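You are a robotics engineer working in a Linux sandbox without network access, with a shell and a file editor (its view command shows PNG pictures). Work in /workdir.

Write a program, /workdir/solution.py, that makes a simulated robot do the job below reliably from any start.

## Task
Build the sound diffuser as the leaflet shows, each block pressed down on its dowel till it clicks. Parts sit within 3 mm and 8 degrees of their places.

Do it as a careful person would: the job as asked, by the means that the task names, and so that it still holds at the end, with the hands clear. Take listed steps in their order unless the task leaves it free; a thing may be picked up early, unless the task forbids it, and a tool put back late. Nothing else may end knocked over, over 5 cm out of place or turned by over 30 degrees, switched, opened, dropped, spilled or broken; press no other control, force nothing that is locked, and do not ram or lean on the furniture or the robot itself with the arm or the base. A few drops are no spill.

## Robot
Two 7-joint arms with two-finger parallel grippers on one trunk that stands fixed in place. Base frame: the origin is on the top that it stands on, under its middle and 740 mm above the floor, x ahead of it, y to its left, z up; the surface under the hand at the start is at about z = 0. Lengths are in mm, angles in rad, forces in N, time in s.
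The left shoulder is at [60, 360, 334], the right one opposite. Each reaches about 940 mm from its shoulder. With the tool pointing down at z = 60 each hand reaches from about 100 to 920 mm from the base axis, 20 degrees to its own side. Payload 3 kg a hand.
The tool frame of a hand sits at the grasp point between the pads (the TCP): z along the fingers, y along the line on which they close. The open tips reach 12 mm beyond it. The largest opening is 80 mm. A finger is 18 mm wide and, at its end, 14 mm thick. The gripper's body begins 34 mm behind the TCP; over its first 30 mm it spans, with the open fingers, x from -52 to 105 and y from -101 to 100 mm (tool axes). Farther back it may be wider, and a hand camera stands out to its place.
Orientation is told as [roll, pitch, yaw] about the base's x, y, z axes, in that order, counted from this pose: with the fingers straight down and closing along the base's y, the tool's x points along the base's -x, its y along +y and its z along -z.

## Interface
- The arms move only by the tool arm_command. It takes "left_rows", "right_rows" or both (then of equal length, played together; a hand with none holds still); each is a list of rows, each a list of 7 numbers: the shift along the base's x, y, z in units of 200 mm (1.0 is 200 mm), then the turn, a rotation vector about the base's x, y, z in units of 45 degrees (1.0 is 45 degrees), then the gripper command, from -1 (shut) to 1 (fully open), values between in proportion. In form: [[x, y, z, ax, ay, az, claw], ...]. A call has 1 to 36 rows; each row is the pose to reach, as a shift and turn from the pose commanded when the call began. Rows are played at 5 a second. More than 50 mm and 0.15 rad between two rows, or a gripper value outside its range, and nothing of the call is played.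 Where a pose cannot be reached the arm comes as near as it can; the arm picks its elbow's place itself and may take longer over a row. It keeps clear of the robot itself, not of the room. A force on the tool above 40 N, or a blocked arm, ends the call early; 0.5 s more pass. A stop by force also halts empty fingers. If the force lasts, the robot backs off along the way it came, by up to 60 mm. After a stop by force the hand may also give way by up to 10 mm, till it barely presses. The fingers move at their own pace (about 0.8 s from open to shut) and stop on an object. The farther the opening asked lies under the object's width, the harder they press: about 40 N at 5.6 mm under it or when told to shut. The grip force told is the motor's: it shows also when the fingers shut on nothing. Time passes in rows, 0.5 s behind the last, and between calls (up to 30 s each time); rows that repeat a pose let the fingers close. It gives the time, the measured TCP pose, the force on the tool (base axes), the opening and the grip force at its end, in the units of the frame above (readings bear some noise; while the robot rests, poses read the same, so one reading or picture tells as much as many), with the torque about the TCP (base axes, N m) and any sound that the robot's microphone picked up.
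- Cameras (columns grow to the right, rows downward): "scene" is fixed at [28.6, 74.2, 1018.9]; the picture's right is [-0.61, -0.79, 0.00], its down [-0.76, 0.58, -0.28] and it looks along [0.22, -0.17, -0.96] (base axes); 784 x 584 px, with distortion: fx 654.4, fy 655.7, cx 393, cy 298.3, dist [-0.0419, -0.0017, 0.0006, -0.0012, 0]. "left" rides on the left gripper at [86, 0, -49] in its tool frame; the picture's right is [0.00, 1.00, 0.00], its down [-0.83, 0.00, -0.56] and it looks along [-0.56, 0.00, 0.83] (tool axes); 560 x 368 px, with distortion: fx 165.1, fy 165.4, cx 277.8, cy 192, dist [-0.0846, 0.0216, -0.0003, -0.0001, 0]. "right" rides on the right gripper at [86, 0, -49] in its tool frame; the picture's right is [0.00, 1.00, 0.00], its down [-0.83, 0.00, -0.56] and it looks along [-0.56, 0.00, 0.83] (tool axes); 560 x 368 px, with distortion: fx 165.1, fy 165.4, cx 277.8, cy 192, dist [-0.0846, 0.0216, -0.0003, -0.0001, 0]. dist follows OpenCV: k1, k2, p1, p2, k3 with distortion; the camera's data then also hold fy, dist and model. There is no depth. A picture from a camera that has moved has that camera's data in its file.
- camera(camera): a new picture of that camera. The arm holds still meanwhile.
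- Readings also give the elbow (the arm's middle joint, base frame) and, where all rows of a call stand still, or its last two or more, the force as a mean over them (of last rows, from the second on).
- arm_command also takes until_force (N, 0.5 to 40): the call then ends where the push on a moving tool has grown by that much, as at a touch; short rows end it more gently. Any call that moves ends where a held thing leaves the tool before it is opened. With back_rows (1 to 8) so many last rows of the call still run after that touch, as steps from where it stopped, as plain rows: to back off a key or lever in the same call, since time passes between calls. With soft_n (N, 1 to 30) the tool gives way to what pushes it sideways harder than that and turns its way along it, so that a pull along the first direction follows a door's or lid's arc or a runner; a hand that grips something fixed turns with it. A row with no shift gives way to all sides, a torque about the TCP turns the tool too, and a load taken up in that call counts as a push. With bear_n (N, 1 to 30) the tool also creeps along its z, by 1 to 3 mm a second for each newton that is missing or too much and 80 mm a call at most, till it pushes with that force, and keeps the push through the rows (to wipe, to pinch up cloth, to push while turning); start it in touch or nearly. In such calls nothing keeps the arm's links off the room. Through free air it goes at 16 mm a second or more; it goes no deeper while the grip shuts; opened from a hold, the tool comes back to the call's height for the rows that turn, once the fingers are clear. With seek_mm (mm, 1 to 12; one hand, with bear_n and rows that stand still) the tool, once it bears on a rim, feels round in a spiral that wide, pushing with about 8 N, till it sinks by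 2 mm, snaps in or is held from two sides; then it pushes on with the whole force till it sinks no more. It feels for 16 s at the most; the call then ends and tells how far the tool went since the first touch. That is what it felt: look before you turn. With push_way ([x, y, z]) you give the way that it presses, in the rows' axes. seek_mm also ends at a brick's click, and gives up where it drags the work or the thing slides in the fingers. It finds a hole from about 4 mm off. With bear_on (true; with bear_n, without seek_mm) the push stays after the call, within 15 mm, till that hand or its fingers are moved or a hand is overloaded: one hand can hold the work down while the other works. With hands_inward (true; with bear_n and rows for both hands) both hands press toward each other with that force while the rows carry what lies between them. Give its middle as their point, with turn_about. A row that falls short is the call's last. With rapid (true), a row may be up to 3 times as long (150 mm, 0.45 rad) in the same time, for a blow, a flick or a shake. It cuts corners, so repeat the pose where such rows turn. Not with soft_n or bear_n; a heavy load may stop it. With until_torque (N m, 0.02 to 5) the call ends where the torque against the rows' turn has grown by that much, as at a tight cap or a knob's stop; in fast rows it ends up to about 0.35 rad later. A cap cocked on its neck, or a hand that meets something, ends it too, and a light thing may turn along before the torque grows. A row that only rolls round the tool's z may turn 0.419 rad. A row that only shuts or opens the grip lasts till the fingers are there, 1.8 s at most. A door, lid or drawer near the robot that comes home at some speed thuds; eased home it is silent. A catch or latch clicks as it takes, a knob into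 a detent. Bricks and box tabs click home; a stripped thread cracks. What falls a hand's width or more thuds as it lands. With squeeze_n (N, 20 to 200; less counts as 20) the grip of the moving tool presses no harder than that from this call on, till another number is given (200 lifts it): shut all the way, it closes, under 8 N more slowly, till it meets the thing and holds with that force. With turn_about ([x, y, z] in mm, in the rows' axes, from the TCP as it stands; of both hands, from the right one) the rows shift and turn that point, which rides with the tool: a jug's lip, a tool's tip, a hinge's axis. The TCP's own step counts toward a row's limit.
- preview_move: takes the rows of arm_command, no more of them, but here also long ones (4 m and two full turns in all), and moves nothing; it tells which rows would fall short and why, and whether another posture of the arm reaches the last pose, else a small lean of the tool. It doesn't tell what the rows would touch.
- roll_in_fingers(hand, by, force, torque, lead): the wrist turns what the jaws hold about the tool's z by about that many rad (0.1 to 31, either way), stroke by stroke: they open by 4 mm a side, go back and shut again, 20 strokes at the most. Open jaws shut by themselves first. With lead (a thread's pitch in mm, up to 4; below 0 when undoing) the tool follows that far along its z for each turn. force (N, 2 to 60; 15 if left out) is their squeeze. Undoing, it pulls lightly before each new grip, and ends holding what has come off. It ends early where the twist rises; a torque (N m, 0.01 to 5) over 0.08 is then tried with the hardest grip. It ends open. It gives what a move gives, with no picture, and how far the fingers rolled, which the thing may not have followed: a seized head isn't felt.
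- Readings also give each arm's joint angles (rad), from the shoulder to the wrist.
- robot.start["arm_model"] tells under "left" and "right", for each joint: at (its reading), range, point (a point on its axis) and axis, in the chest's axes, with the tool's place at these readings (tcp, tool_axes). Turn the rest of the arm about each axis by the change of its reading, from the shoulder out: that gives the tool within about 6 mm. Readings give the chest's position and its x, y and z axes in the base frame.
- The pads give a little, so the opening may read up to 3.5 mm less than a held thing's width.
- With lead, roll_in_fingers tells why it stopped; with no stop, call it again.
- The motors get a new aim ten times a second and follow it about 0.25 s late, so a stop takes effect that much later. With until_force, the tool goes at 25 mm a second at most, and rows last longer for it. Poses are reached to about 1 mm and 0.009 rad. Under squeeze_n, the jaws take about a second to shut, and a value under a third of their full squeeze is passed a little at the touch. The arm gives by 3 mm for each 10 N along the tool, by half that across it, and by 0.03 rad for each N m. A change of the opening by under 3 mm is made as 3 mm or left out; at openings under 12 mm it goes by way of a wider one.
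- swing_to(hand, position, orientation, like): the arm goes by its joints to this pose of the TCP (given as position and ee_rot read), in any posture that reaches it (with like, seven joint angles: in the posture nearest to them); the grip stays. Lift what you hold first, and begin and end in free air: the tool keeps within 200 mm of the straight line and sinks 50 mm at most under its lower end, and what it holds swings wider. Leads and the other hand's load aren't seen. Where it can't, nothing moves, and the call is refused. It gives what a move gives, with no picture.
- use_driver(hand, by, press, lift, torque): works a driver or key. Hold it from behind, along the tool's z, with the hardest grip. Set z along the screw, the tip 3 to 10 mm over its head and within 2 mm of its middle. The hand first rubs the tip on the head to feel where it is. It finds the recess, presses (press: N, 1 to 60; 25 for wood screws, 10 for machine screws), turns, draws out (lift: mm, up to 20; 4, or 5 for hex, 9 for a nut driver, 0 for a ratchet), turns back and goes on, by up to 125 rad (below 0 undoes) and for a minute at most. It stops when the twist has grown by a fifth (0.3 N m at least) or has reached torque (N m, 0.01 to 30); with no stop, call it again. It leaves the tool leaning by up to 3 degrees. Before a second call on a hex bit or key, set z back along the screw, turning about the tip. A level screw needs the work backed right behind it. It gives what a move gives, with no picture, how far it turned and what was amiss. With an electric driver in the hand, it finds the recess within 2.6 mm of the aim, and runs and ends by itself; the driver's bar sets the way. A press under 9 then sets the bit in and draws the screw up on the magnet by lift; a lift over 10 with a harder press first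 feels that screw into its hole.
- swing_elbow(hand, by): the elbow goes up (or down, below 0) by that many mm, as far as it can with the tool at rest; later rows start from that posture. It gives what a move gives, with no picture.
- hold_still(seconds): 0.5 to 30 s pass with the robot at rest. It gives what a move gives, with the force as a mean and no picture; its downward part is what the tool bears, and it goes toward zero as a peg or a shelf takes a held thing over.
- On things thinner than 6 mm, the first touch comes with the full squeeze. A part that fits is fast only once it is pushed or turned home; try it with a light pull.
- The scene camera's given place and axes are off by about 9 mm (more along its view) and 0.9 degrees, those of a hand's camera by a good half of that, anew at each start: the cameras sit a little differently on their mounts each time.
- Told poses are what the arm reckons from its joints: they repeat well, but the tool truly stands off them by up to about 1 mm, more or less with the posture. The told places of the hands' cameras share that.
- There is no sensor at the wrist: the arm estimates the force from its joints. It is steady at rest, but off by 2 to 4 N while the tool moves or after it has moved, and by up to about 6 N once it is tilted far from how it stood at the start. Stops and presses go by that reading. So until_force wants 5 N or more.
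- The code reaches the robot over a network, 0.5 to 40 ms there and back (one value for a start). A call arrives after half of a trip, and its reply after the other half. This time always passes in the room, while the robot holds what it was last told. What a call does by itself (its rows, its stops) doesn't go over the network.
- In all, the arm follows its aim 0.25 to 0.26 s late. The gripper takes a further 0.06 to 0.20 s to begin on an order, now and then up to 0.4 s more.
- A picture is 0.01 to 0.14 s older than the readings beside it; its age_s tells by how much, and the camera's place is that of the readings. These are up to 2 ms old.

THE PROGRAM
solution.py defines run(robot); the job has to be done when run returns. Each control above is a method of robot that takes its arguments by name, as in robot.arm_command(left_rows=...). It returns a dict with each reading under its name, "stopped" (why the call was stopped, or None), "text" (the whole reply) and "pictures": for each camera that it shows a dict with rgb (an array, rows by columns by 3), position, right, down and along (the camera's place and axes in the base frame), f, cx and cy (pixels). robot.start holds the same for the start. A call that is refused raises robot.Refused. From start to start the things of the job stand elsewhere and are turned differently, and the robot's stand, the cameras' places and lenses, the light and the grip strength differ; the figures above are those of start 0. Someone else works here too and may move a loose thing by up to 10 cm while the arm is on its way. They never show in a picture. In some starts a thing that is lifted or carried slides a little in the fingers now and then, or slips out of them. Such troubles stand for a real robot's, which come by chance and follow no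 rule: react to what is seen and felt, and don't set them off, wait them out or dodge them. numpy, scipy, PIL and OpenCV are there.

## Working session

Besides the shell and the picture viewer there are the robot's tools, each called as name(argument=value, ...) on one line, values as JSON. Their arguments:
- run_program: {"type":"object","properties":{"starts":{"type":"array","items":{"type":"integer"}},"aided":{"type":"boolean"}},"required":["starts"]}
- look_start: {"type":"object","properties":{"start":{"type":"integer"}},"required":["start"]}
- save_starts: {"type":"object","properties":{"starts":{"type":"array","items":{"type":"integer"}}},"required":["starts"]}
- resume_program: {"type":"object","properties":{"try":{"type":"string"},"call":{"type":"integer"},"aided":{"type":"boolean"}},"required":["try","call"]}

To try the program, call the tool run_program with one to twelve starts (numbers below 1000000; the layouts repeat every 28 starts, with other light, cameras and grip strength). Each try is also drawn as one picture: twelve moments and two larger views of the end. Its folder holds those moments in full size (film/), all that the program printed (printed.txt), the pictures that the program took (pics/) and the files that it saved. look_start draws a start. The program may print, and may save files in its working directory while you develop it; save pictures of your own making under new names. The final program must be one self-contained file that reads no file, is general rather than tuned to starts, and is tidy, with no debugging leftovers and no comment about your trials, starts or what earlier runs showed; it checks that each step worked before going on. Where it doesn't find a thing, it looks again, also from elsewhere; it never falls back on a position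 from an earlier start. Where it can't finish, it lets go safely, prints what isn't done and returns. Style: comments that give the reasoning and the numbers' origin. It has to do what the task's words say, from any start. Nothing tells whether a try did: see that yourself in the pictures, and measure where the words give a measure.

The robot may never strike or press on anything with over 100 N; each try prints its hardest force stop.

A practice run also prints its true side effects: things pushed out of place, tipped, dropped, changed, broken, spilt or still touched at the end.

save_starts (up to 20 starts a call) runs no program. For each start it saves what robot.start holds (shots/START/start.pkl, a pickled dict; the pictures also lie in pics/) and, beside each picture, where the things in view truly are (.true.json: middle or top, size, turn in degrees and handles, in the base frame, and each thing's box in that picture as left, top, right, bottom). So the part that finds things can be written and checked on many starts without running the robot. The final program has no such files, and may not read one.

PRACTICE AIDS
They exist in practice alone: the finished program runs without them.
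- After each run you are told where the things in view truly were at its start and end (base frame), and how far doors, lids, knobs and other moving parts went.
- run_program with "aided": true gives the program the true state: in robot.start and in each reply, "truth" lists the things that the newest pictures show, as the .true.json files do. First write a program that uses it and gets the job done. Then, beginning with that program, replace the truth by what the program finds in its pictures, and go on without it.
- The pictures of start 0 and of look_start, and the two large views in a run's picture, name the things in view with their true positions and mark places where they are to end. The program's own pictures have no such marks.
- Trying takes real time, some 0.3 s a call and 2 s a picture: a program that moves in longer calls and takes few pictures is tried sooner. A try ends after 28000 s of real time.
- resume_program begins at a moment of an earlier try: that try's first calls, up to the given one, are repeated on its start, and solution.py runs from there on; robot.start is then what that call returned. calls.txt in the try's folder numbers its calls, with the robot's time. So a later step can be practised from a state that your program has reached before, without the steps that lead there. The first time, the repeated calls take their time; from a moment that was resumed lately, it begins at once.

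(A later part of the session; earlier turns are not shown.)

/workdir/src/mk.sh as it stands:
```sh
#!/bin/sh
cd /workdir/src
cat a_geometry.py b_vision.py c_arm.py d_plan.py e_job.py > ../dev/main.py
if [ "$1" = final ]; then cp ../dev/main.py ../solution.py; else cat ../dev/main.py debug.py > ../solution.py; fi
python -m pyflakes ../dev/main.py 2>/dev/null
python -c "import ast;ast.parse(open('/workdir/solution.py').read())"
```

```bash
cd /workdir; cat src/c_arm.py src/d_plan.py
```

```text
# ---------------------------------------------------------------------------------------- arms

class Arm:
    """One arm: its moves in terms of poses, its camera, and what it can reach."""

    def __init__(self, robot, name):
        self.robot, self.name, self.side = robot, name, 1 if name == 'left' else -1
        self.reply, self.calibration = robot.start, Calibration()
        model = robot.start['arm_model'][name]
        chest, chest_axes = np.array(robot.start['chest position']), np.array(robot.start['chest axes']).T
        self.model_angles, self.limits = np.array(model['at']), np.array(model['range']).T
        self.pivots = np.array(model['point']) @ chest_axes.T + chest
        self.hinges = unit(np.array(model['axis']) @ chest_axes.T)
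        self.tcp, self.tool = chest_axes @ model['tcp'] + chest, chest_axes @ np.array(model['tool_axes']).T
        self.shoulder = self.pivots[0]
        self.pose = np.zeros(6)     # the pose last commanded
        self.pose = self.measured()
        self.opening = 80.0         # the opening last commanded; 0 while the fingers hold a block
        self.clicked = False

    def read(self, key):
        return np.array(self.reply[f'{self.name}_{key}'], float)

    def measured(self):
        angles = Rotation.from_euler('xyz', self.read('ee_rot')).as_euler('ZXY')
        return np.r_[self.read('position'), self.pose[3:] + wrap(angles - self.pose[3:])]

    def rows(self, poses):
        turns = Rotation.from_matrix(tool_axes(poses) @ tool_axes(self.pose).T).as_rotvec()
        rows = np.c_[(poses[:, :3] - self.pose[:3]) / 200, turns / (np.pi / 4), np.full(len(poses), self.opening / 40 - 1)]
        return {f'{self.name}_rows': rows.tolist()}

    def play(self, poses, **options):
        """One call of arm_command; returns whether it ran to its end."""
        self.reply = self.robot.arm_command(**self.rows(poses), **options)
        self.clicked |= any(line.startswith('heard') and 'snap' in line for line in self.reply['text'].splitlines())
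        stopped, at = self.reply['stopped'], self.measured()
        if not stopped and 'out of reach' not in self.reply['text'] and 'bear_n' not in options:
            self.pose = poses[-1]
            return True
        if stopped and "row's line" in stopped:     # the robot's aim stays on the path, level with the tool
            path = spaced([self.pose, *poses], 0.1, 0.002)
            at = path[np.linalg.norm((path - at) * [1, 1, 1, 100, 100, 100], axis=1).argmin()]
        self.pose = at
        return False

    def move(self, *waypoints, step=40.0, **options):
        """Go through the waypoints; each is repeated once, since the arm lags a row behind and would cut corners."""
        path = [self.pose] + [pose for pose in waypoints for _ in range(2)]
        poses = spaced(path[:-1], step, 0.13)
        return all(self.play(poses[first:first + 36], **options) for first in range(0, len(poses), 36))

    def travel(self, *waypoints):
        """A move through free air, which nothing should stop."""
        if not self.move(*waypoints):
            raise Trouble(f'the {self.name} hand stopped on its way ({self.reply["stopped"] or "out of reach"})')

    def rise(self, height):
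        """Straight up to that height of the TCP; going up from anywhere is safe, as nothing overhangs."""
        if height > self.pose[2]:
            self.travel(self.pose + UP * (height - self.pose[2]))

    def set_opening(self, opening):
        self.opening = opening
        self.play(self.pose[None])

    def swing(self, angles):
        """Go by the joints to about these angles."""
        tcp, axes, _, _ = self.chain(angles[None])
        orientation = Rotation.from_matrix(axes[0] @ DOWN).as_euler('xyz')
        self.reply = self.robot.swing_to(hand=self.name, position=tcp[0].tolist(), orientation=orientation.tolist(),
                                         like=angles.tolist())
        self.pose = self.unwound(self.measured())

    def can_follow(self, waypoints):
        """The robot's own word on a path, asked for in coarse rows so that it fits into one call."""
        poses = spaced([self.pose, *waypoints], 200, 0.8)[:36]
        return self.robot.preview_move(**self.rows(poses))['text'].startswith('every row is in reach')

    def look(self):
        picture = self.robot.camera(camera=self.name)['pictures'][self.name]
        pose = self.measured()
        hand = [part.carried(pose[:3], tool_axes(pose)) for part in gripper(self.read('gripper_width'))]
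        return View(picture, self.calibration, hand)

    def chain(self, angles):
        """The tool's places and axes, and the joints' pivots and hinges, for an array of joint angles."""
        axes, origin, pivots, hinges = np.eye(3)[None], np.zeros((len(angles), 3)), [], []
        for pivot, hinge, change in zip(self.pivots, self.hinges, (angles - self.model_angles).T[..., None, None]):
            pivots.append(axes @ pivot + origin)
            hinges.append(np.broadcast_to(axes @ hinge, origin.shape))
            cross = np.cross(np.eye(3), hinge)
            axes = axes @ (np.eye(3) + np.sin(change) * cross + (1 - np.cos(change)) * cross @ cross)
            origin = pivots[-1] - axes @ pivot
        return axes @ self.tcp + origin, axes @ self.tool, np.stack(pivots, 1), np.stack(hinges, 1)

    def bearing(self, poses):
        return np.arctan2(poses[..., 1] - self.shoulder[1], poses[..., 0] - self.shoulder[0])

    def twist(self, poses):
        """How far the last joint is from the middle of its range, roughly, at these poses."""
        return poses[..., 3] - self.bearing(poses) - self.side * self.limits[:, 6].mean()

    def unwound(self, poses):
        """The same poses with the yaw counted the way that the last joint can turn."""
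        poses = np.array(poses, float)
        poses[..., 3] += wrap(self.twist(poses)) - self.twist(poses)
        return poses

    def solve(self, poses):
        """Which poses the arm reaches in its usual posture (elbow up, third joint at rest), and its wrist there."""
        wanted, bearing = tool_axes(poses), self.bearing(poses)
        angles = np.stack(np.broadcast_arrays(-self.side * bearing, 0.3, 0, 2.2, 0, 0.7,
                                              self.side * (poses[:, 3] - bearing)), 1)
        for _ in range(20):     # damped least squares, with 300 mm weighing as much as one radian
            tcp, axes, pivots, hinges = self.chain(angles)
            miss = np.c_[(poses[:, :3] - tcp) / 300, Rotation.from_matrix(wanted @ axes.transpose(0, 2, 1)).as_rotvec()]
            slopes = np.concatenate([np.cross(hinges, tcp[:, None] - pivots) / 300, hinges], 2)
            slopes[:, 2] = 0
            step = slopes @ np.linalg.solve(slopes.transpose(0, 2, 1) @ slopes + 2e-3 * np.eye(6), miss[..., None])
            step = step[..., 0] / np.maximum(1, np.abs(step).max(1) / 0.4)
            angles = np.clip(angles + step, self.limits[0] + 0.04, self.limits[1] - 0.04)
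        return np.linalg.norm(miss, axis=1) < 4e-3, pivots[:, 4]


# ---------------------------------------------------------------------------------------- planning

# The hand may tilt further with the camera going up (+) than with the camera going down (-). The pairs that
# are a quarter turn apart, such as 55 and -35 degrees, stand a lying block up.
TILTS = np.radians([0, 15, -15, 30, -30, -35, -40, 45, 50, 55, 60])
STEEPEST_PRESS = np.radians(20)     # with more tilt the hand's body would dip among the blocks on the board
MARGIN = 4.0                        # least gap between the hand and anything else; places are known to 1 mm
# The foot and the pole of the scene camera's stand, which is bolted down between the arms.
STAND = [Box([0, 0, 50], [110, 100, 100]), Box([-10, 0, 300], [150, 100, 400])]


@dataclass(eq=False)
class Grip:
    arm: Arm
    block: Block
    pose: np.ndarray
    width: float        # of the block between the fingers
    opening: float      # of the fingers on their way down
    put_tilt: float     # the tilt at which the block is level again, to be put down
    upright: bool       # whether it then has its hole at the bottom
    cost: float
    blockers: list      # loose blocks that stand in the hand's way

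    @property
    def hold(self):
        return self.block.held_at(self.pose)

    @property
    def rank(self):
        """How many more grips it takes after this one till the block can go on its dowel."""
        return 2 if not self.upright else int(abs(self.put_tilt) > STEEPEST_PRESS)

    def poses_over(self, centres, yaws):
        """The tool's poses that hold the block level with its middle at the centres."""
        poses = np.c_[centres, yaws, np.zeros(len(yaws)), np.full(len(yaws), self.put_tilt)]
        poses[:, :3] -= tool_axes(poses) @ self.hold.centre
        return self.arm.unwound(poses)


@dataclass(eq=False)
class Move:
    grip: Grip
    pose: np.ndarray        # of the tool where it lets go
    cell: int = None        # None if the block goes to a free spot
    way_in: list = None     # the waypoints from above the hand's present place to above the block
    way_on: list = None     # and from there to above its goal


def pose_for(hold, block, near):
    """The tool's pose at which the block in its fingers is just where the given block is."""
    axes = block.axes @ hold.axes.T
    angles = Rotation.from_matrix(axes @ DOWN).as_euler('ZXY')
    return np.r_[block.centre - axes @ hold.centre, near[3:] + wrap(angles - near[3:])]


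def raised(pose, parts):
    """The pose lifted, if need be, till the lowest of the parts is at the ceiling."""
    return pose + UP * max(0, CEILING - placed(parts, pose[None]).bottom.min())


class Bench:
    """What is known of the things on the bench, and the moves that are possible among them."""

    def __init__(self, arms):
        self.arms = arms
        self.board = None
        self.leaflet = []       # the sheet as a box, once it is found
        self.blocks = []        # the loose ones
        self.spots = np.zeros((0, 3))
        self.failed = []        # (arm, pose) at which a hand was refused or met something

    def fixed(self):
        # The board counts up to the middle of its dowels: the fingers' tips pass between their rounded tops.
        board = [self.board.slab(26), *self.board.blocks()] if self.board else []
        return STAND + self.leaflet + board

    def others(self, block):
        return [other for other in self.blocks if other is not block]

    def gaps(self, hands, boxes):
        """The least gap between each hand and each box (hands by boxes)."""
        return np.array([box.gaps(hands).min(1) for box in boxes]).reshape(len(boxes), len(hands.centre)).T

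    def within_reach(self, arm, poses):
        """Which poses the arm can take. The robot keeps 40 mm from its own columns, which are 60 mm in radius."""
        good, wrists = arm.solve(poses)
        hands = placed(gripper(56) + FITTINGS[:-1], poses)
        wrists = np.stack([wrists] + [poses[:, :3] - back * tool_axes(poses)[..., 2] for back in (130, 200, 250)], 1)
        for owner in self.arms:
            good &= np.linalg.norm((wrists - owner.shoulder)[..., :2], axis=-1).min(1) > 168
            for z in range(0, 400, 30):
                good &= hands.distance(np.r_[owner.shoulder[:2], z]).min(1) > 103
        for failed_arm, pose in self.failed:
            good &= (failed_arm is not arm) | (np.abs(poses - pose) > [12, 12, 12, 0.1, 0.1, 0.07]).any(1)
        return good

    def open_above(self, arm, poses):
        """Which poses the arm can take, and rise from: the TCP goes up to about 60 mm over the ceiling."""
        high = poses + UP * (CEILING + 60 - poses[:, 2:3])
        return self.within_reach(arm, np.vstack([poses, (poses + high) / 2, high])).reshape(3, -1).all(0)

    def grips(self, block, others, tilts=TILTS):
        """Every way to take the block by two of its sides that only loose blocks could hinder."""
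        up = np.abs(block.axes[2]).argmax()
        top = block.axes[:, up] * np.sign(block.axes[2, up])
        grips = []
        for across, sign in itertools.product({0, 1, 2} - {up}, (1, -1)):
            width, closing = 2 * block.half[across], sign * block.axes[:, across]
            if width > 55:
                continue
            ahead = np.cross(closing, top)
            yaw, roll = np.arctan2(-closing[0], closing[1]), np.arcsin(closing[2])
            lean = np.arctan2(*(top @ turn(yaw, roll))[[0, 2]])
            flip = np.arctan2(-block.axes[:, 2] @ ahead, block.axes[:, 2] @ top)
            length, ways = block.half[3 - up - across], []
            for tilt in tilts:
                # Stand it up if the hand can turn so far; else keep it lying, or lay it down if it is upside down.
                turns = [flip] * (across != 2) + ([0.0] if up != 2 else [np.pi / 2, -np.pi / 2])
                by = next((by for by in turns if TILTS.min() - 0.01 < tilt + by < TILTS.max() + 0.01), None)
                if by is None:
                    continue
                # The pads go 9 mm under the top, or 3 mm where the tips need the room. Along the block they go
                # in the middle or near an end, and for turning it over near the end that will be on top.
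                over = abs(by) > 0.1
                shifts = -np.sign(by) * (length - np.array([10, 4])) if over else (0, length - 10, 10 - length)
                dip = placed(gripper(width) + FITTINGS, np.array([[0, 0, PADS * np.cos(tilt + by), 0, 0, tilt + by]])).bottom.min()
                for shift, depth in itertools.product(shifts, (9, 3)):
                    tcp = block.centre + top * (block.half[up] - depth) + ahead * shift + PADS * turn(yaw, roll, tilt + lean)[:, 2]
                    put_low = dip + (length + abs(shift) if over else 2 * block.half[up] - depth)
                    cost = abs(tilt) * 4 + 1.5 * (depth < 9) + abs(shift) / 6
                    ways.append(([*tcp, yaw, roll, tilt + lean], tilt + by, across != 2 and by == flip, put_low, cost))
            if ways:
                grips += self.clear_grips(block, others, width, *map(np.array, zip(*ways)))
        return sorted(grips, key=lambda grip: grip.cost)

    def clear_grips(self, block, others, width, poses, put_tilts, upright, put_low, costs):
        reach = {arm: self.open_above(arm, arm.unwound(poses)) for arm in self.arms}
        grips = []
        for slack in (16, 8):   # the opening beyond the block's width: ample, or narrow where room is short
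            hands = placed(gripper(width + slack) + FITTINGS, poses)
            fixed, loose = self.gaps(hands, self.fixed()).min(1), self.gaps(hands, others)
            low = np.minimum(hands.bottom.min(1), put_low + min(block.bottom, 4))
            clear = (fixed > MARGIN) & (low > min(block.bottom, 4) + MARGIN) & (block.gaps(hands)[:, 4:].min(1) > MARGIN)
            for arm in self.arms:
                for k in np.flatnonzero(clear & reach[arm]):
                    pose = arm.unwound(poses[k])
                    gap = min([fixed[k], *loose[k][loose[k] > MARGIN]])
                    # Tight gaps cost, and so do parts below 16 mm, which might meet the rim of a tray.
                    cost = (costs[k] + 1.5 * (slack < 16) + max(0, 12 - gap) / 2 + max(0, 16 - low[k]) / 2
                            + abs(arm.twist(pose)) / 2 + np.linalg.norm(pose[:2] - arm.shoulder[:2]) / 300)
                    blockers = [other for other, apart in zip(others, loose[k]) if apart <= MARGIN]
                    grips.append(Grip(arm, block, pose, width, width + slack, put_tilts[k], upright[k], cost, blockers))
        return grips

    def room(self, grip, poses, slack):
        """The hand's least gap where it lets go at these poses; negative where the arm doesn't reach."""
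        hands = placed(gripper(grip.width + slack) + FITTINGS, poses)
        gaps = np.minimum(self.gaps(hands, self.fixed() + self.others(grip.block)).min(1), hands.bottom.min(1))
        clear = gaps > MARGIN
        if clear.any():
            gaps[clear] = np.where(self.open_above(grip.arm, poses[clear]), gaps[clear], -1)
        return gaps

    def onto_board(self, grip):
        """The moves that take the gripped block onto one of its dowels, best first."""
        cells = np.repeat(self.board.open_cells(grip.block.kind), 4)
        yaws = self.board.place[2] + np.arange(len(cells)) * np.pi / 2
        poses = grip.poses_over(np.array([self.board.block(cell).centre for cell in cells]), yaws)
        gaps = self.room(grip, poses, 4)
        costs = (np.abs(poses[:, 3] - grip.pose[3]) + np.abs(grip.arm.twist(poses))) / 2 + np.maximum(0, 7 - gaps)
        costs += np.linalg.norm(poses[:, :2] - grip.pose[:2], axis=1) / 200
        return [Move(grip, poses[k], int(cells[k])) for k in np.argsort(costs) if gaps[k] > MARGIN][:3]

    def onto_spots(self, grip, keep_clear=None):
        """Moves to a free spot from which the block can be taken better; keep_clear is another grip's hand."""
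        others = self.others(grip.block)
        level = grip.hold.carried(np.zeros(3), tool_axes(np.r_[0, 0, 0, 0, 0, grip.put_tilt]))
        radius = np.linalg.norm(np.abs(level.axes[:2]) @ level.half)
        spots = self.spots * [1, 1, 0] + [0, 0, level.centre[2] - level.bottom]
        free = np.min([box.distance(spots * [1, 1, 0]) for box in self.fixed() + others], 0) - radius
        if keep_clear is not None:
            free = np.minimum(free, keep_clear.distance(spots[:, None, None] * [1, 1, 0] + [0, 0, level.top - level.bottom]).min((1, 2)) - radius)
        # Room around a spot counts up to 50 mm, and a tall block wants more towards the board. Near is better, too.
        to_board = self.board.slab().distance(spots * [1, 1, 0])
        order = np.argsort(to_board / 15 - np.minimum(np.minimum(free, to_board - (level.top - level.bottom)), 50))
        tried, moves = [], []
        for spot in spots[order[free[order] > 10]]:
            if len(tried) == 20 or len(moves) > 3:
                break
            if any(np.linalg.norm(spot - earlier) < 40 for earlier in tried):
                continue
            tried.append(spot)
            poses = grip.poses_over(np.tile(spot, (12, 1)), np.arange(12) * np.pi / 6)
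            gaps = self.room(grip, poses, 16)
            costs = np.abs(grip.arm.twist(poses)) + np.abs(poses[:, 3] - grip.pose[3]) / 2 + np.maximum(0, 15 - gaps) / 2
            # An upright block should then be free for an upright hand, a lying one for a hand that stands it up.
            tilts, count = (TILTS[:1], 2) if grip.upright else (TILTS[np.abs(TILTS) > 0.5], 8)
            for k in [k for k in np.argsort(costs) if gaps[k] > MARGIN][:count]:
                there = grip.hold.carried(poses[k, :3], tool_axes(poses[k]))
                onward = [after.cost for after in self.grips(there, others, tilts) if after.upright and not after.blockers]
                if onward:
                    moves.append((len(tried) + costs[k] / 2 + onward[0], Move(grip, poses[k])))
        return [move for _, move in sorted(moves, key=lambda entry: entry[0])][:3]

    def moves(self, blocks, keep_clear=None, depth=2):
        """The moves that bring one of the blocks nearer to the board (or out of a hand's way), best first."""
        grips = [grip for block in blocks for grip in self.grips(block, self.others(block))]
        # A block that needs a second grip anyway goes first, while the board beside it is still low.
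        easy = {grip.block for grip in grips if grip.rank == 0}
        free = sorted((grip for grip in grips if not grip.blockers), key=lambda g: (g.block in easy, g.rank, g.cost))
        searched = []
        for grip in free:
            direct = self.onto_board(grip) if grip.rank == 0 and keep_clear is None else []
            yield from direct
            sort = grip.arm, grip.block, grip.put_tilt, grip.upright
            if searched.count(sort) < 2 and (grip.rank > 0 or keep_clear is not None):
                searched.append(sort)
                yield from self.onto_spots(grip, keep_clear)
        for grip in [grip for grip in free if grip.rank == 0 and grip.put_tilt and keep_clear is None][:4]:
            yield from self.onto_spots(grip)
        cleared = []
        for grip in sorted((grip for grip in grips if grip.blockers and depth), key=lambda g: (len(g.blockers) + g.rank, g.cost)):
            if grip.blockers not in cleared and len(cleared) < 4:
                cleared.append(grip.blockers)
                hand = placed(gripper(grip.opening) + FITTINGS, grip.pose[None])
                yield from self.moves(grip.blockers, hand, depth - 1)

    def route(self, arm, start, goal, parts):
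        """Waypoints from above the start to above the goal, or None: straight, or in a bow ahead of the robot."""
        first, last = raised(start, parts), raised(goal, parts)
        for leave, enter in ((0, 0), (0, 270), (270, 0), (270, 270), (0, 370), (370, 0), (370, 270), (270, 370), (370, 370)):
            bow = [np.r_[x, pose[1:]] for x, pose in ((leave, first), (enter, last)) if x > max(pose[0], 0)]
            if len(bow) < (leave > 0) + (enter > 0):
                continue
            poses = spaced([first, *bow, last], 25, 0.15)
            if (self.gaps(placed(parts, poses), self.fixed() + self.blocks).min() > MARGIN
                    and self.within_reach(arm, poses).all()):
                return [first, *bow, last]
        return None
```

```bash
cd /workdir; cat src/e_job.py; cat src/debug.py; cat mk.sh
```

```text
# ---------------------------------------------------------------------------------------- the job

# Places of the left hand's camera (x, y, z, yaw and tilt in degrees); the right hand's are their mirror images.
# The overview covers the bench from above, the side views add its near corners from elsewhere.
OVERVIEW = [(340, 330, 390, 0, 25), (290, 0, 420, 0, 25), (290, -130, 380, -60, 20), (170, -60, 340, -90, 10)]
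SIDE_VIEWS = [(330, 160, 330, 0, 10), (220, 570, 360, 50, 25)]
# These are counted from the board's middle and face three ways, which sets the mount's error apart.
AROUND_BOARD = [(0, 60, 250, -90, 10), (50, 0, 250, -160, 10), (-40, 0, 240, 0, 0)]
TOUCH = 10      # N; the force reading is off by up to 6 N while the tool moves
LIKELY = 0.3    # least score of a block in the pictures


class Builder:
    def __init__(self, robot):
        self.robot = robot
        self.arms = [Arm(robot, 'right'), Arm(robot, 'left')]
        self.arm = None     # the arm at work; the other one is parked
        self.facing = {}    # for each arm, the bearing of the work that it was last parked for
        self.bench = Bench(self.arms)
        self.grip = None    # the grip by which a block is held just now
        self.hold = None    # and that block, in the tool frame

    # ---- getting about

    def to_gate(self, arm):
        """The gate between work and parking place is higher than the leaflet and clear of the arm's column."""
        gate = np.array([420, arm.side * 560, 400, arm.side * 0.5, 0, 0])
        arm.opening = 80.0
        way = self.bench.route(arm, arm.pose, gate, gripper(80) + FITTINGS) if arm is self.arm else None
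        arm.travel(*(way or [arm.pose + UP * max(0, gate[2] - arm.pose[2]), gate]))

    def park(self, arm, work=(260, 0)):
        """Reach out to the arm's own side, with the shoulder's narrow side towards the other hand's work.

        With the upper arm upright the first and third joints turn about one line, so only their sum counts.
        """
        self.to_gate(arm)
        self.facing[arm] = arm.bearing(np.array(work))
        first = wrap(0.7 - arm.side * self.facing[arm], np.pi) - 0.7
        arm.swing(np.array([first, 0, -np.pi / 2 - first, 1.9, 0, np.pi - 1.9, 0]))
        if arm is self.arm:
            self.arm = None

    def use(self, arm, work=(260, 0)):
        """Give the bench to this arm. The other's shoulder is in the way of work within 260 mm of its column."""
        other = next(other for other in self.arms if other is not arm)
        work = np.array(work[:2])
        hinders = np.linalg.norm(work - other.shoulder[:2]) < 260 and abs(other.bearing(work) - self.facing[other]) > 0.3
        if other is self.arm or hinders:
            if arm is self.arm:
                self.to_gate(arm)
            self.park(other, work)
        if arm is not self.arm:
            self.to_gate(arm)
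            self.arm = arm

    def look_from(self, stations, origin=(0, 0)):
        arm, views = self.arm, []
        arm.opening = 80.0
        for x, y, z, yaw, tilt in stations:
            pose = np.array([origin[0] + x, origin[1] + arm.side * y, z, arm.side * np.radians(yaw), 0, np.radians(tilt)])
            pose[:3] -= tool_axes(pose) @ CAMERA
            way = self.bench.route(arm, arm.pose, pose, gripper(80) + FITTINGS) or [pose]
            if arm.can_follow(way):
                arm.travel(*way)
                views.append(arm.look())
        return views

    # ---- finding things

    def get_bearings(self):
        """Calibrate both cameras on the board, read the leaflet and list the blocks."""
        bench, views = self.bench, []
        for arm in self.arms:
            self.park(arm)
        for arm in self.arms:
            self.use(arm)
            for stations in (OVERVIEW, SIDE_VIEWS + OVERVIEW, OVERVIEW):
                own = self.look_from(stations)[-len(OVERVIEW):]
                count, place = max((find_dowels(view) for view in own[1:]), key=lambda found: found[0])
                if count > 10:
                    own += self.look_from(AROUND_BOARD, place)
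                    place = calibrate(own[1:], place)
                    if place is not None:
                        break
            else:
                raise Trouble('the backboard was not found')
            views += own
        bench.board = Board(place)
        for arm in self.arms[::-1] + [None]:
            leaflet = read_leaflet(views)
            if leaflet and self.suits_dowels(leaflet[0], views):
                break
            if arm is None:
                raise Trouble('the leaflet could not be read')
            self.use(arm)
            views += self.look_from([(x, y, 330, yaw, 25) for x, y, yaw in ((300, 0, -90), (300, -150, -120), (330, 100, -60))])
        bench.board.design, bench.leaflet = leaflet[0], [leaflet[1]]
        self.survey(views)

    def suits_dowels(self, design, views):
        """Whether the cells that the plan leaves empty are just those without a dowel."""
        board = self.bench.board
        dowels = CELLS @ turn(board.place[2]).T + [*board.place[:2], DOWEL_TOP - 1]
        colours = np.array([view.colour(dowels) + 8 for view in views[-len(AROUND_BOARD):] if view.sees(dowels).all()])
        if not len(colours):
            return True
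        warm = np.log(colours[..., 0] / colours[..., 2]).mean(0)
        empty = np.array([kind is None for kind in design])
        return not empty.all() and warm[empty].max(initial=-np.inf) < warm[~empty].min()

    def survey(self, views=()):
        """List the loose blocks anew, with more pictures from other places as long as one is missing."""
        views = list(views)
        if views and self.take_stock(views):
            return
        first, second = sorted(self.arms, key=lambda arm: arm is not self.arm)
        stations = [(first, OVERVIEW), (first, SIDE_VIEWS), (second, SIDE_VIEWS + OVERVIEW)]
        for arm, places in stations[bool(views):]:
            self.use(arm)
            views += self.look_from(places)
            if self.take_stock(views):
                return

    def take_stock(self, views):
        """Returns whether every block that the plan still needs was found."""
        bench, board = self.bench, self.bench.board
        close = sorted(views, key=lambda view: np.linalg.norm(view.eye[:2] - board.place[:2]))[:3]
        if not board.follow(close, [], 8) and not board.follow(close[:1], [], 105):
            return False
        seated, blocks = board.blocks(), []
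        for kind in reversed(HEIGHT):   # tall ones first, as they hide the low ones
            found = []
            for block in candidates(views, kind, seated + blocks) if board.open_cells(kind) else []:
                taken = bench.leaflet + seated + blocks + found
                if block.score > LIKELY and all(box.gap(block) > -4 for box in taken):
                    found.append(block)
            blocks += found[:len(board.open_cells(kind))]
        for block in blocks:
            for earlier in bench.blocks:    # a block that hasn't moved has its hole where it had it
                along = earlier.axes[:, 2] @ block.axes[:, 2]
                if np.linalg.norm(earlier.centre - block.centre) < 4 and abs(along) > 0.9:
                    block.sure = earlier.sure * np.sign(along)
            find_hole(block, views, seated + [other for other in blocks if other is not block])
        bench.blocks = blocks
        sheet = bench.leaflet[0]
        columns = np.array([arm.shoulder[:2] for arm in self.arms])
        spots = flat_spots(views, blocks, [board.slab(), *seated, sheet], np.array([*columns, *(box.centre[:2] for box in blocks + [sheet])]))
        bench.spots = spots[np.linalg.norm(spots[:, None, :2] - columns, axis=-1).min(1) > 190]
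        return len(blocks) == sum(len(board.open_cells(kind)) for kind in HEIGHT)

    # ---- one move

    def checked(self, move):
        """Find the move's waypoints, and ask the robot whether its arm can follow them."""
        grip, arm, route = move.grip, move.grip.arm, self.bench.route
        move.way_on = route(arm, grip.pose, move.pose, gripper(grip.width) + FITTINGS + [grip.hold])
        if move.way_on is None or not self.bench.within_reach(arm, np.array([grip.pose, move.pose])).all():
            return False
        self.use(arm, grip.pose)
        move.way_in = route(arm, arm.pose, grip.pose, gripper(80) + FITTINGS)
        if move.way_in is None:
            return False
        way = [*move.way_in, grip.pose, move.way_on[0]]
        if arm.can_follow(way + move.way_on[1:] + [move.pose]):
            return True
        self.bench.failed.append((arm, move.pose if arm.can_follow(way) else grip.pose))
        return False

    def pick(self, move):
        """Go down on the block in stages, with a picture at each, since someone may move it meanwhile."""
        grip, arm, bench = move.grip, self.arm, self.bench
        block, hold, pose = grip.block, grip.hold, grip.pose
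        others = bench.others(block) + bench.board.blocks()
        arm.opening = grip.opening
        arm.travel(*move.way_in)
        over_top = block.top + 10 - placed(gripper(grip.opening)[:4], pose[None]).bottom.min()
        for height in (over_top, 0, None):
            view = arm.look()
            block = follow(block, view, others)
            if block.score < LIKELY or np.linalg.norm(block.centre - grip.block.centre) > 8:
                raise Trouble(f'a {block.kind} block is no longer where it was')
            find_hole(block, [view], others)
            if block.axes[:, 2] @ grip.block.axes[:, 2] < 0:
                grip.block.axes, grip.block.sure = block.axes, block.sure
                raise Trouble(f'a {block.kind} block has its hole at the other end')
            pose = pose_for(hold, block, pose)
            if height is None:
                break
            arm.travel(pose + UP * (arm.pose[2] - pose[2]))
            if not arm.move(pose + UP * height, step=5, until_force=TOUCH) and arm.pose[2] > pose[2] + 2.5:
                bench.failed.append((arm, grip.pose))
                raise Trouble(f'the hand met something on its way down to a {block.kind} block')
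        if np.linalg.norm(pose[:2] - arm.pose[:2]) > 3.5:
            raise Trouble(f'a {block.kind} block moved between the fingers')
        arm.set_opening(0)
        if abs(arm.read('gripper_width') + 0.5 - grip.width) > 1.5:     # the pads give by about half a millimetre
            arm.set_opening(grip.opening)
            bench.failed.append((arm, grip.pose))
            raise Trouble(f'the fingers did not close squarely on a {block.kind} block')
        # The fingers centre the block and square it up; only its place along the pads is left to chance.
        hold.centre = block.held_at(arm.measured()).centre * [1, 0, 1]
        self.grip, self.hold = grip, hold
        self.hold.sure = block.sure
        bench.blocks.remove(grip.block)

    def held_block(self):
        pose = self.arm.measured()
        return self.hold.carried(pose[:3], tool_axes(pose))

    def check_hold(self):
        """Take a picture and measure how the block sits in the fingers, where it may slide or swivel."""
        if self.arm.read('gripper_width') < self.grip.width - 10:
            raise Trouble(f'a {self.hold.kind} block slipped out of the fingers')
        view, pose, block = self.arm.look(), self.arm.measured(), self.held_block()
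        axes = tool_axes(pose)
        shifts = grid(-12, 13, -12, 13, 0, 1.5).reshape(-1, 3)[:, [0, 2, 1]] @ axes.T
        spins = np.outer(np.arange(-6, 7) * 0.04, axes[:, 1])
        stayed = refine(block, [view], [], (0.5, 0.15, 0.5, 1e-3, 0.004, 1e-3), axes)
        slid = refine(scan(block, [view], [], shifts, spins), [view], [], (2, 0.15, 2, 1e-3, 0.04, 1e-3), axes)
        found = slid if slid.score > stayed.score + 0.08 else stayed
        if found.score < LIKELY / 2:
            raise Trouble(f'the {block.kind} block in the fingers cannot be made out')
        sure, self.hold = self.hold.sure, found.held_at(pose)
        self.hold.sure = sure
        return view

    def let_go(self, opening):
        """Open, and rise clear. Returns the block as it should now stand."""
        block = self.held_block()
        block.sure = self.hold.sure
        self.arm.set_opening(opening)
        self.grip = self.hold = None
        self.arm.rise(raised(self.arm.pose, gripper(80) + FITTINGS)[2])
        return block

    def put_down(self, move):
        arm, bench = self.arm, self.bench
        target = move.grip.hold.carried(move.pose[:3], tool_axes(move.pose))
        for height in (25, -6):     # the last leg aims below the bench and ends at the touch
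            self.check_hold()
            pose = pose_for(self.hold, target, move.pose)
            arm.travel(pose + UP * (arm.pose[2] - pose[2]))
            touched = not arm.move(pose + UP * height, step=5 if height > 0 else 2, until_force=TOUCH)
        if not touched or self.held_block().bottom > 7:
            bench.failed.append((arm, move.pose))
            raise Trouble(f'a {target.kind} block found no flat place to stand')
        block = self.let_go(move.grip.width + 16)
        view, others = arm.look(), bench.blocks + bench.board.blocks()
        target.centre, target.sure = block.centre, block.sure
        block = follow(target, view, others)
        if block.score < LIKELY:
            raise Trouble(f'a {block.kind} block did not stay where it was put')
        find_hole(block, [view], others)
        bench.blocks.append(block)

    def aim(self, move):
        """The tool's pose with the block on its seat, from one picture of both the block and the board."""
        board = self.bench.board
        view = self.check_hold()
        if not board.follow([view], self.bench.blocks + [self.held_block()], 6):
            raise Trouble('the board is no longer where it was')
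        seat = board.block(move.cell)
        sideways = move.grip.hold.carried(move.pose[:3], tool_axes(move.pose)).axes[:, 0] @ seat.axes
        seat.axes = seat.axes @ turn(np.round(np.arctan2(sideways[1], sideways[0]) / (np.pi / 2)) * np.pi / 2)
        return pose_for(self.hold, seat, move.pose)

    def insert(self, move):
        """Lower the block between its neighbours onto the dowel, and press till it clicks."""
        arm, board = self.arm, self.bench.board
        block = board.block(move.cell)
        around = [other for other in board.blocks() if np.linalg.norm((other.centre - block.centre)[:2]) < 1.5 * PITCH]
        above = UP * (max([DOWEL_TOP] + [other.top for other in around]) - BOARD_TOP + 6)
        seat = self.aim(move)
        arm.travel(seat + UP * (arm.pose[2] - seat[2]))
        arm.move(seat + above, step=5, until_force=TOUCH)
        arm.clicked, nudge = False, np.zeros(6)
        for attempt in range(7):
            seat = self.aim(move) + nudge
            arm.travel(seat + above)
            arm.move(seat - 4 * UP, step=2.5, until_force=12)
            short = self.held_block().bottom - BOARD_TOP
            if 5 < short < DOWEL_TOP - BOARD_TOP + 3:       # on the dowel's tip: feel for the hole
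                arm.play(np.tile(arm.pose, (3, 1)), bear_n=16, seek_mm=3, push_way=[0, 0, -1])
                short = self.held_block().bottom - BOARD_TOP
            for force in (22, 30):      # the catch takes at about 20 N
                if short <= 5 and not arm.clicked:
                    arm.move(arm.pose - 14 * UP, step=2, until_force=force)
            if arm.clicked:
                break
            # It stood on a neighbour, or stuck: back up, and keep a little further from those of that height.
            met = [other for other in around if abs(other.top - BOARD_TOP - short) < 5]
            away = unit(sum((unit((block.centre - other.centre)[:2]) for other in met), np.zeros(2)))
            nudge[:2] = 0.7 * (away if attempt % 3 == 0 and away.any() else RING[3 * attempt % 8, :2] @ turn(board.place[2])[:2, :2].T)
            arm.rise(seat[2] + above[2])
        else:
            self.bench.failed.append((arm, move.pose))
            raise Trouble(f'a {block.kind} block would not go down on its dowel')
        self.let_go(move.grip.width + 4)
        board.seated.add(move.cell)
        view = arm.look()
        board.follow([view], self.bench.blocks, 10)
        if not self.is_seated(move.cell, [view]):
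            board.seated.remove(move.cell)
            raise Trouble(f'a {block.kind} block is not on its dowel after the click')

    def is_seated(self, cell, views):
        """Whether the pictures show the cell's block within the 3 mm and 8 degrees that the task allows."""
        board = self.bench.board
        block = board.block(cell)
        others = [board.block(other) for other in board.seated - {cell}] + self.bench.blocks
        found = refine(block, views, others, (1, 1, 1, 1e-3, 1e-3, 0.03))
        return (found.score > LIKELY / 2 and np.linalg.norm(found.centre - block.centre) < 3
                and found.axes[:, 0] @ block.axes[:, 0] > np.cos(np.radians(8)))

    def carry(self, move):
        self.arm.travel(*move.way_on)
        if move.cell is None:
            self.put_down(move)
        else:
            self.insert(move)

    def clear_hand(self):
        """After trouble: rise, and put down on a free spot what the fingers may still hold."""
        arm = self.arm
        if self.grip and arm.read('gripper_width') < self.grip.width - 10:
            self.grip = self.hold = None
        if not self.grip:
            arm.rise(raised(arm.pose, gripper(80) + FITTINGS)[2])
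            return
        parts = gripper(self.grip.width) + FITTINGS + [self.hold]
        arm.rise(raised(arm.pose, parts)[2])
        for move in self.bench.onto_spots(self.grip):
            move.way_on = self.bench.route(arm, arm.pose, move.pose, parts)
            if move.way_on and arm.can_follow([*move.way_on, move.pose]):
                self.carry(move)
                return
        arm.move(arm.pose - UP * self.held_block().bottom, step=3, until_force=TOUCH)
        self.let_go(self.grip.width + 8)

    # ---- the whole

    def advance(self, kind):
        moves = self.bench.moves([block for block in self.bench.blocks if block.kind == kind])
        move = next(filter(self.checked, itertools.islice(moves, 150)), None)
        if move is None:
            self.bench.failed.clear()
            raise Trouble(f'no {kind} block can be taken')
        self.pick(move)
        self.carry(move)

    def build(self):
        self.get_bearings()
        board, troubles, upset = self.bench.board, 0, False
        for _ in range(80):     # 18 blocks, a few second grips, and ample spare
            kind = next((kind for kind in HEIGHT if board.open_cells(kind)), None)
            if kind is None:
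                return
            try:
                if upset:
                    self.clear_hand()
                    self.survey()
                    upset = False
                before = len(board.seated)
                self.advance(kind)
                troubles *= len(board.seated) == before
            except (Trouble, self.robot.Refused) as trouble:
                print(f'{trouble}; looking again')
                troubles, upset = troubles + 1, True
                if troubles == 8:
                    break
        raise Trouble(f'the {kind} blocks could not all be put on')

    def finish(self):
        """Let go, look the work over and take the hands clear. Returns the cells that lack their block."""
        board, views = self.bench.board, []
        for _ in range(3):
            try:
                if self.arm:
                    self.clear_hand()
                    if board and board.design:
                        views = self.look_from([(0, 0, 330, 0, 10), (0, 0, 330, -90, 10)], board.place)
                    self.park(self.arm)
            except (Trouble, self.robot.Refused) as trouble:
                print(trouble)
        if not board or not board.design:
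            return None
        if views:
            board.follow(views, [], 10)
        return [cell for cell, kind in enumerate(board.design)
                if kind and (cell not in board.seated or views and not self.is_seated(cell, views))]


def run(robot):
    builder = Builder(robot)
    try:
        builder.build()
    except (Trouble, robot.Refused) as trouble:
        print(f'Stopping: {trouble}.')
    lacking = builder.finish()
    if lacking is None:
        print('Not done: no block is on the board.')
    elif lacking:
        design = builder.bench.board.design
        print('Not done:', ', '.join(f'{design[cell]} block in row {cell // 5 + 1}, column {cell % 5 + 1}' for cell in lacking))
    else:
        print('Done: every block has clicked onto its dowel.')


# ======== development logging
import pickle as _pk, time as _tm, copy as _cp, sys as _sys, traceback as _tb
np.set_printoptions(precision=2, suppress=True, linewidth=200)
_LOG, _PICS, _B = open('trace.txt', 'w'), [], [None]
def _p(*a): print(*a, file=_LOG, flush=True)
def _wrap(cls, name, after):
    f = getattr(cls, name)
    def g(self, *a, **k):
        t = _tm.process_time(); r = f(self, *a, **k); after(self, r, _tm.process_time() - t, *a, **k); return r
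    setattr(cls, name, g)
def _play(s, r, t, poses, **k):
    extra = [l for l in s.reply['text'].split('\n') if l.startswith('heard') or 'reach' in l or 'went since' in l]
    _p('   %6.1f %s' % (s.reply['time'], s.name[0]), len(poses), poses[-1], k or '', 'err', (s.measured() - poses[-1])[:3], 'F', s.read('contact_force'), 'w', s.read('gripper_width'), (s.reply['stopped'] or '')[:90], extra or '')
_wrap(Arm, 'play', _play)
_wrap(Arm, 'swing', lambda s, r, t, a: _p('   swing', s.name, a, s.read('joint angles'), s.reply['stopped']))
def _look(s):
    r = s.robot.camera(camera=s.name); picture = r['pictures'][s.name]; pose = s.measured(); b = _B[0]
    _PICS.append(dict(pic=picture, pose=pose, width=float(s.read('gripper_width')), arm=s.name, cal=s.calibration, truth=r.get('truth'), by=_sys._getframe(1).f_code.co_name, up=_sys._getframe(2).f_code.co_name,
                      board=_cp.deepcopy(b.bench.board), blocks=_cp.deepcopy(b.bench.blocks), hold=_cp.deepcopy(b.hold), leaflet=b.bench.leaflet, spots=b.bench.spots, time=s.reply['time']))
    _p('   pic', len(_PICS) - 1, _PICS[-1]['by'])
    return View(picture, s.calibration, [part.carried(pose[:3], tool_axes(pose)) for part in gripper(s.read('gripper_width'))])
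Arm.look = _look
def _can(s, waypoints):
    t = s.robot.preview_move(**s.rows(spaced([s.pose, *waypoints], 200, 0.8)[:36]))['text']
    if not t.startswith('every'): _p('   PREVIEW', s.name, np.array(waypoints).round(2).tolist(), t[:200])
    return t.startswith('every row is in reach')
Arm.can_follow = _can
_follow = follow
def follow(block, view, others):
    r = _follow(block, view, others); _p('  follow', r.kind, r.centre, 'd', r.centre - block.centre, 'score %.2f sure %.1f' % (r.score, r.sure)); return r
_held = Block.held_at
def _hold(s, r, t): _p('  hold', s.hold.centre, 'pitch %.2f' % np.degrees(wrap(np.arctan2(*s.hold.axes[[0, 2], int(np.abs(s.hold.axes[1]).argmin())]), np.pi / 2)), 'score %.2f' % _last[0])
_last = [0]; _refine = refine
def refine(*a, **k):
    r = _refine(*a, **k); _last[0] = r.score; return r
_wrap(Builder, 'check_hold', _hold)
_wrap(Board, 'follow', lambda s, r, t, *a: _p('  board', s.place * [1, 1, 57.3], r, '%.1fs' % t))
_wrap(Builder, 'is_seated', lambda s, r, t, c, v: _p('  seated', c, r, '%.2f' % _last[0]))
_wrap(Builder, 'take_stock', lambda s, r, t, v: _p('STOCK', r, len(v), '%.0fs' % t, ' '.join('%s(%d,%d,%d)%s%.2f/%.1f' % (b.kind[0], *b.centre, '' if b.axes[2, 2] > .9 else 'L' if b.axes[2, 2] > -.9 else 'U', b.score, b.sure) for b in s.bench.blocks)))
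_pick = Builder.pick; _T = [0]
def _pk2(s, m):
    g = m.grip; _p('MOVE', g.arm.name, g.block.kind, g.block.centre, g.pose, g.opening, '->', m.cell, m.pose, 'cost %.1f' % g.cost, 'cpu %.0f' % _tm.process_time()); return _pick(s, m)
Builder.pick = _pk2
_init = Builder.__init__
def _i(s, r): _B[0] = s; _init(s, r)
Builder.__init__ = _i
_ti = Trouble.__init__
def _t(s, *a): _p('TROUBLE', *a); _ti(s, *a)
Trouble.__init__ = _t
_run = run
def run(robot):
    try: _run(robot)
    finally: _pk.dump(_flat(_PICS), open('pics.pkl', 'wb'))
def _flat(o):
    if isinstance(o, (Box, Board, Calibration)): return {'__': type(o).__name__, **_flat(vars(o))}
    if isinstance(o, dict): return {k: _flat(v) for k, v in o.items()}
    if isinstance(o, list): return [_flat(v) for v in o]
    return ocat: mk.sh: No such file or directory
```

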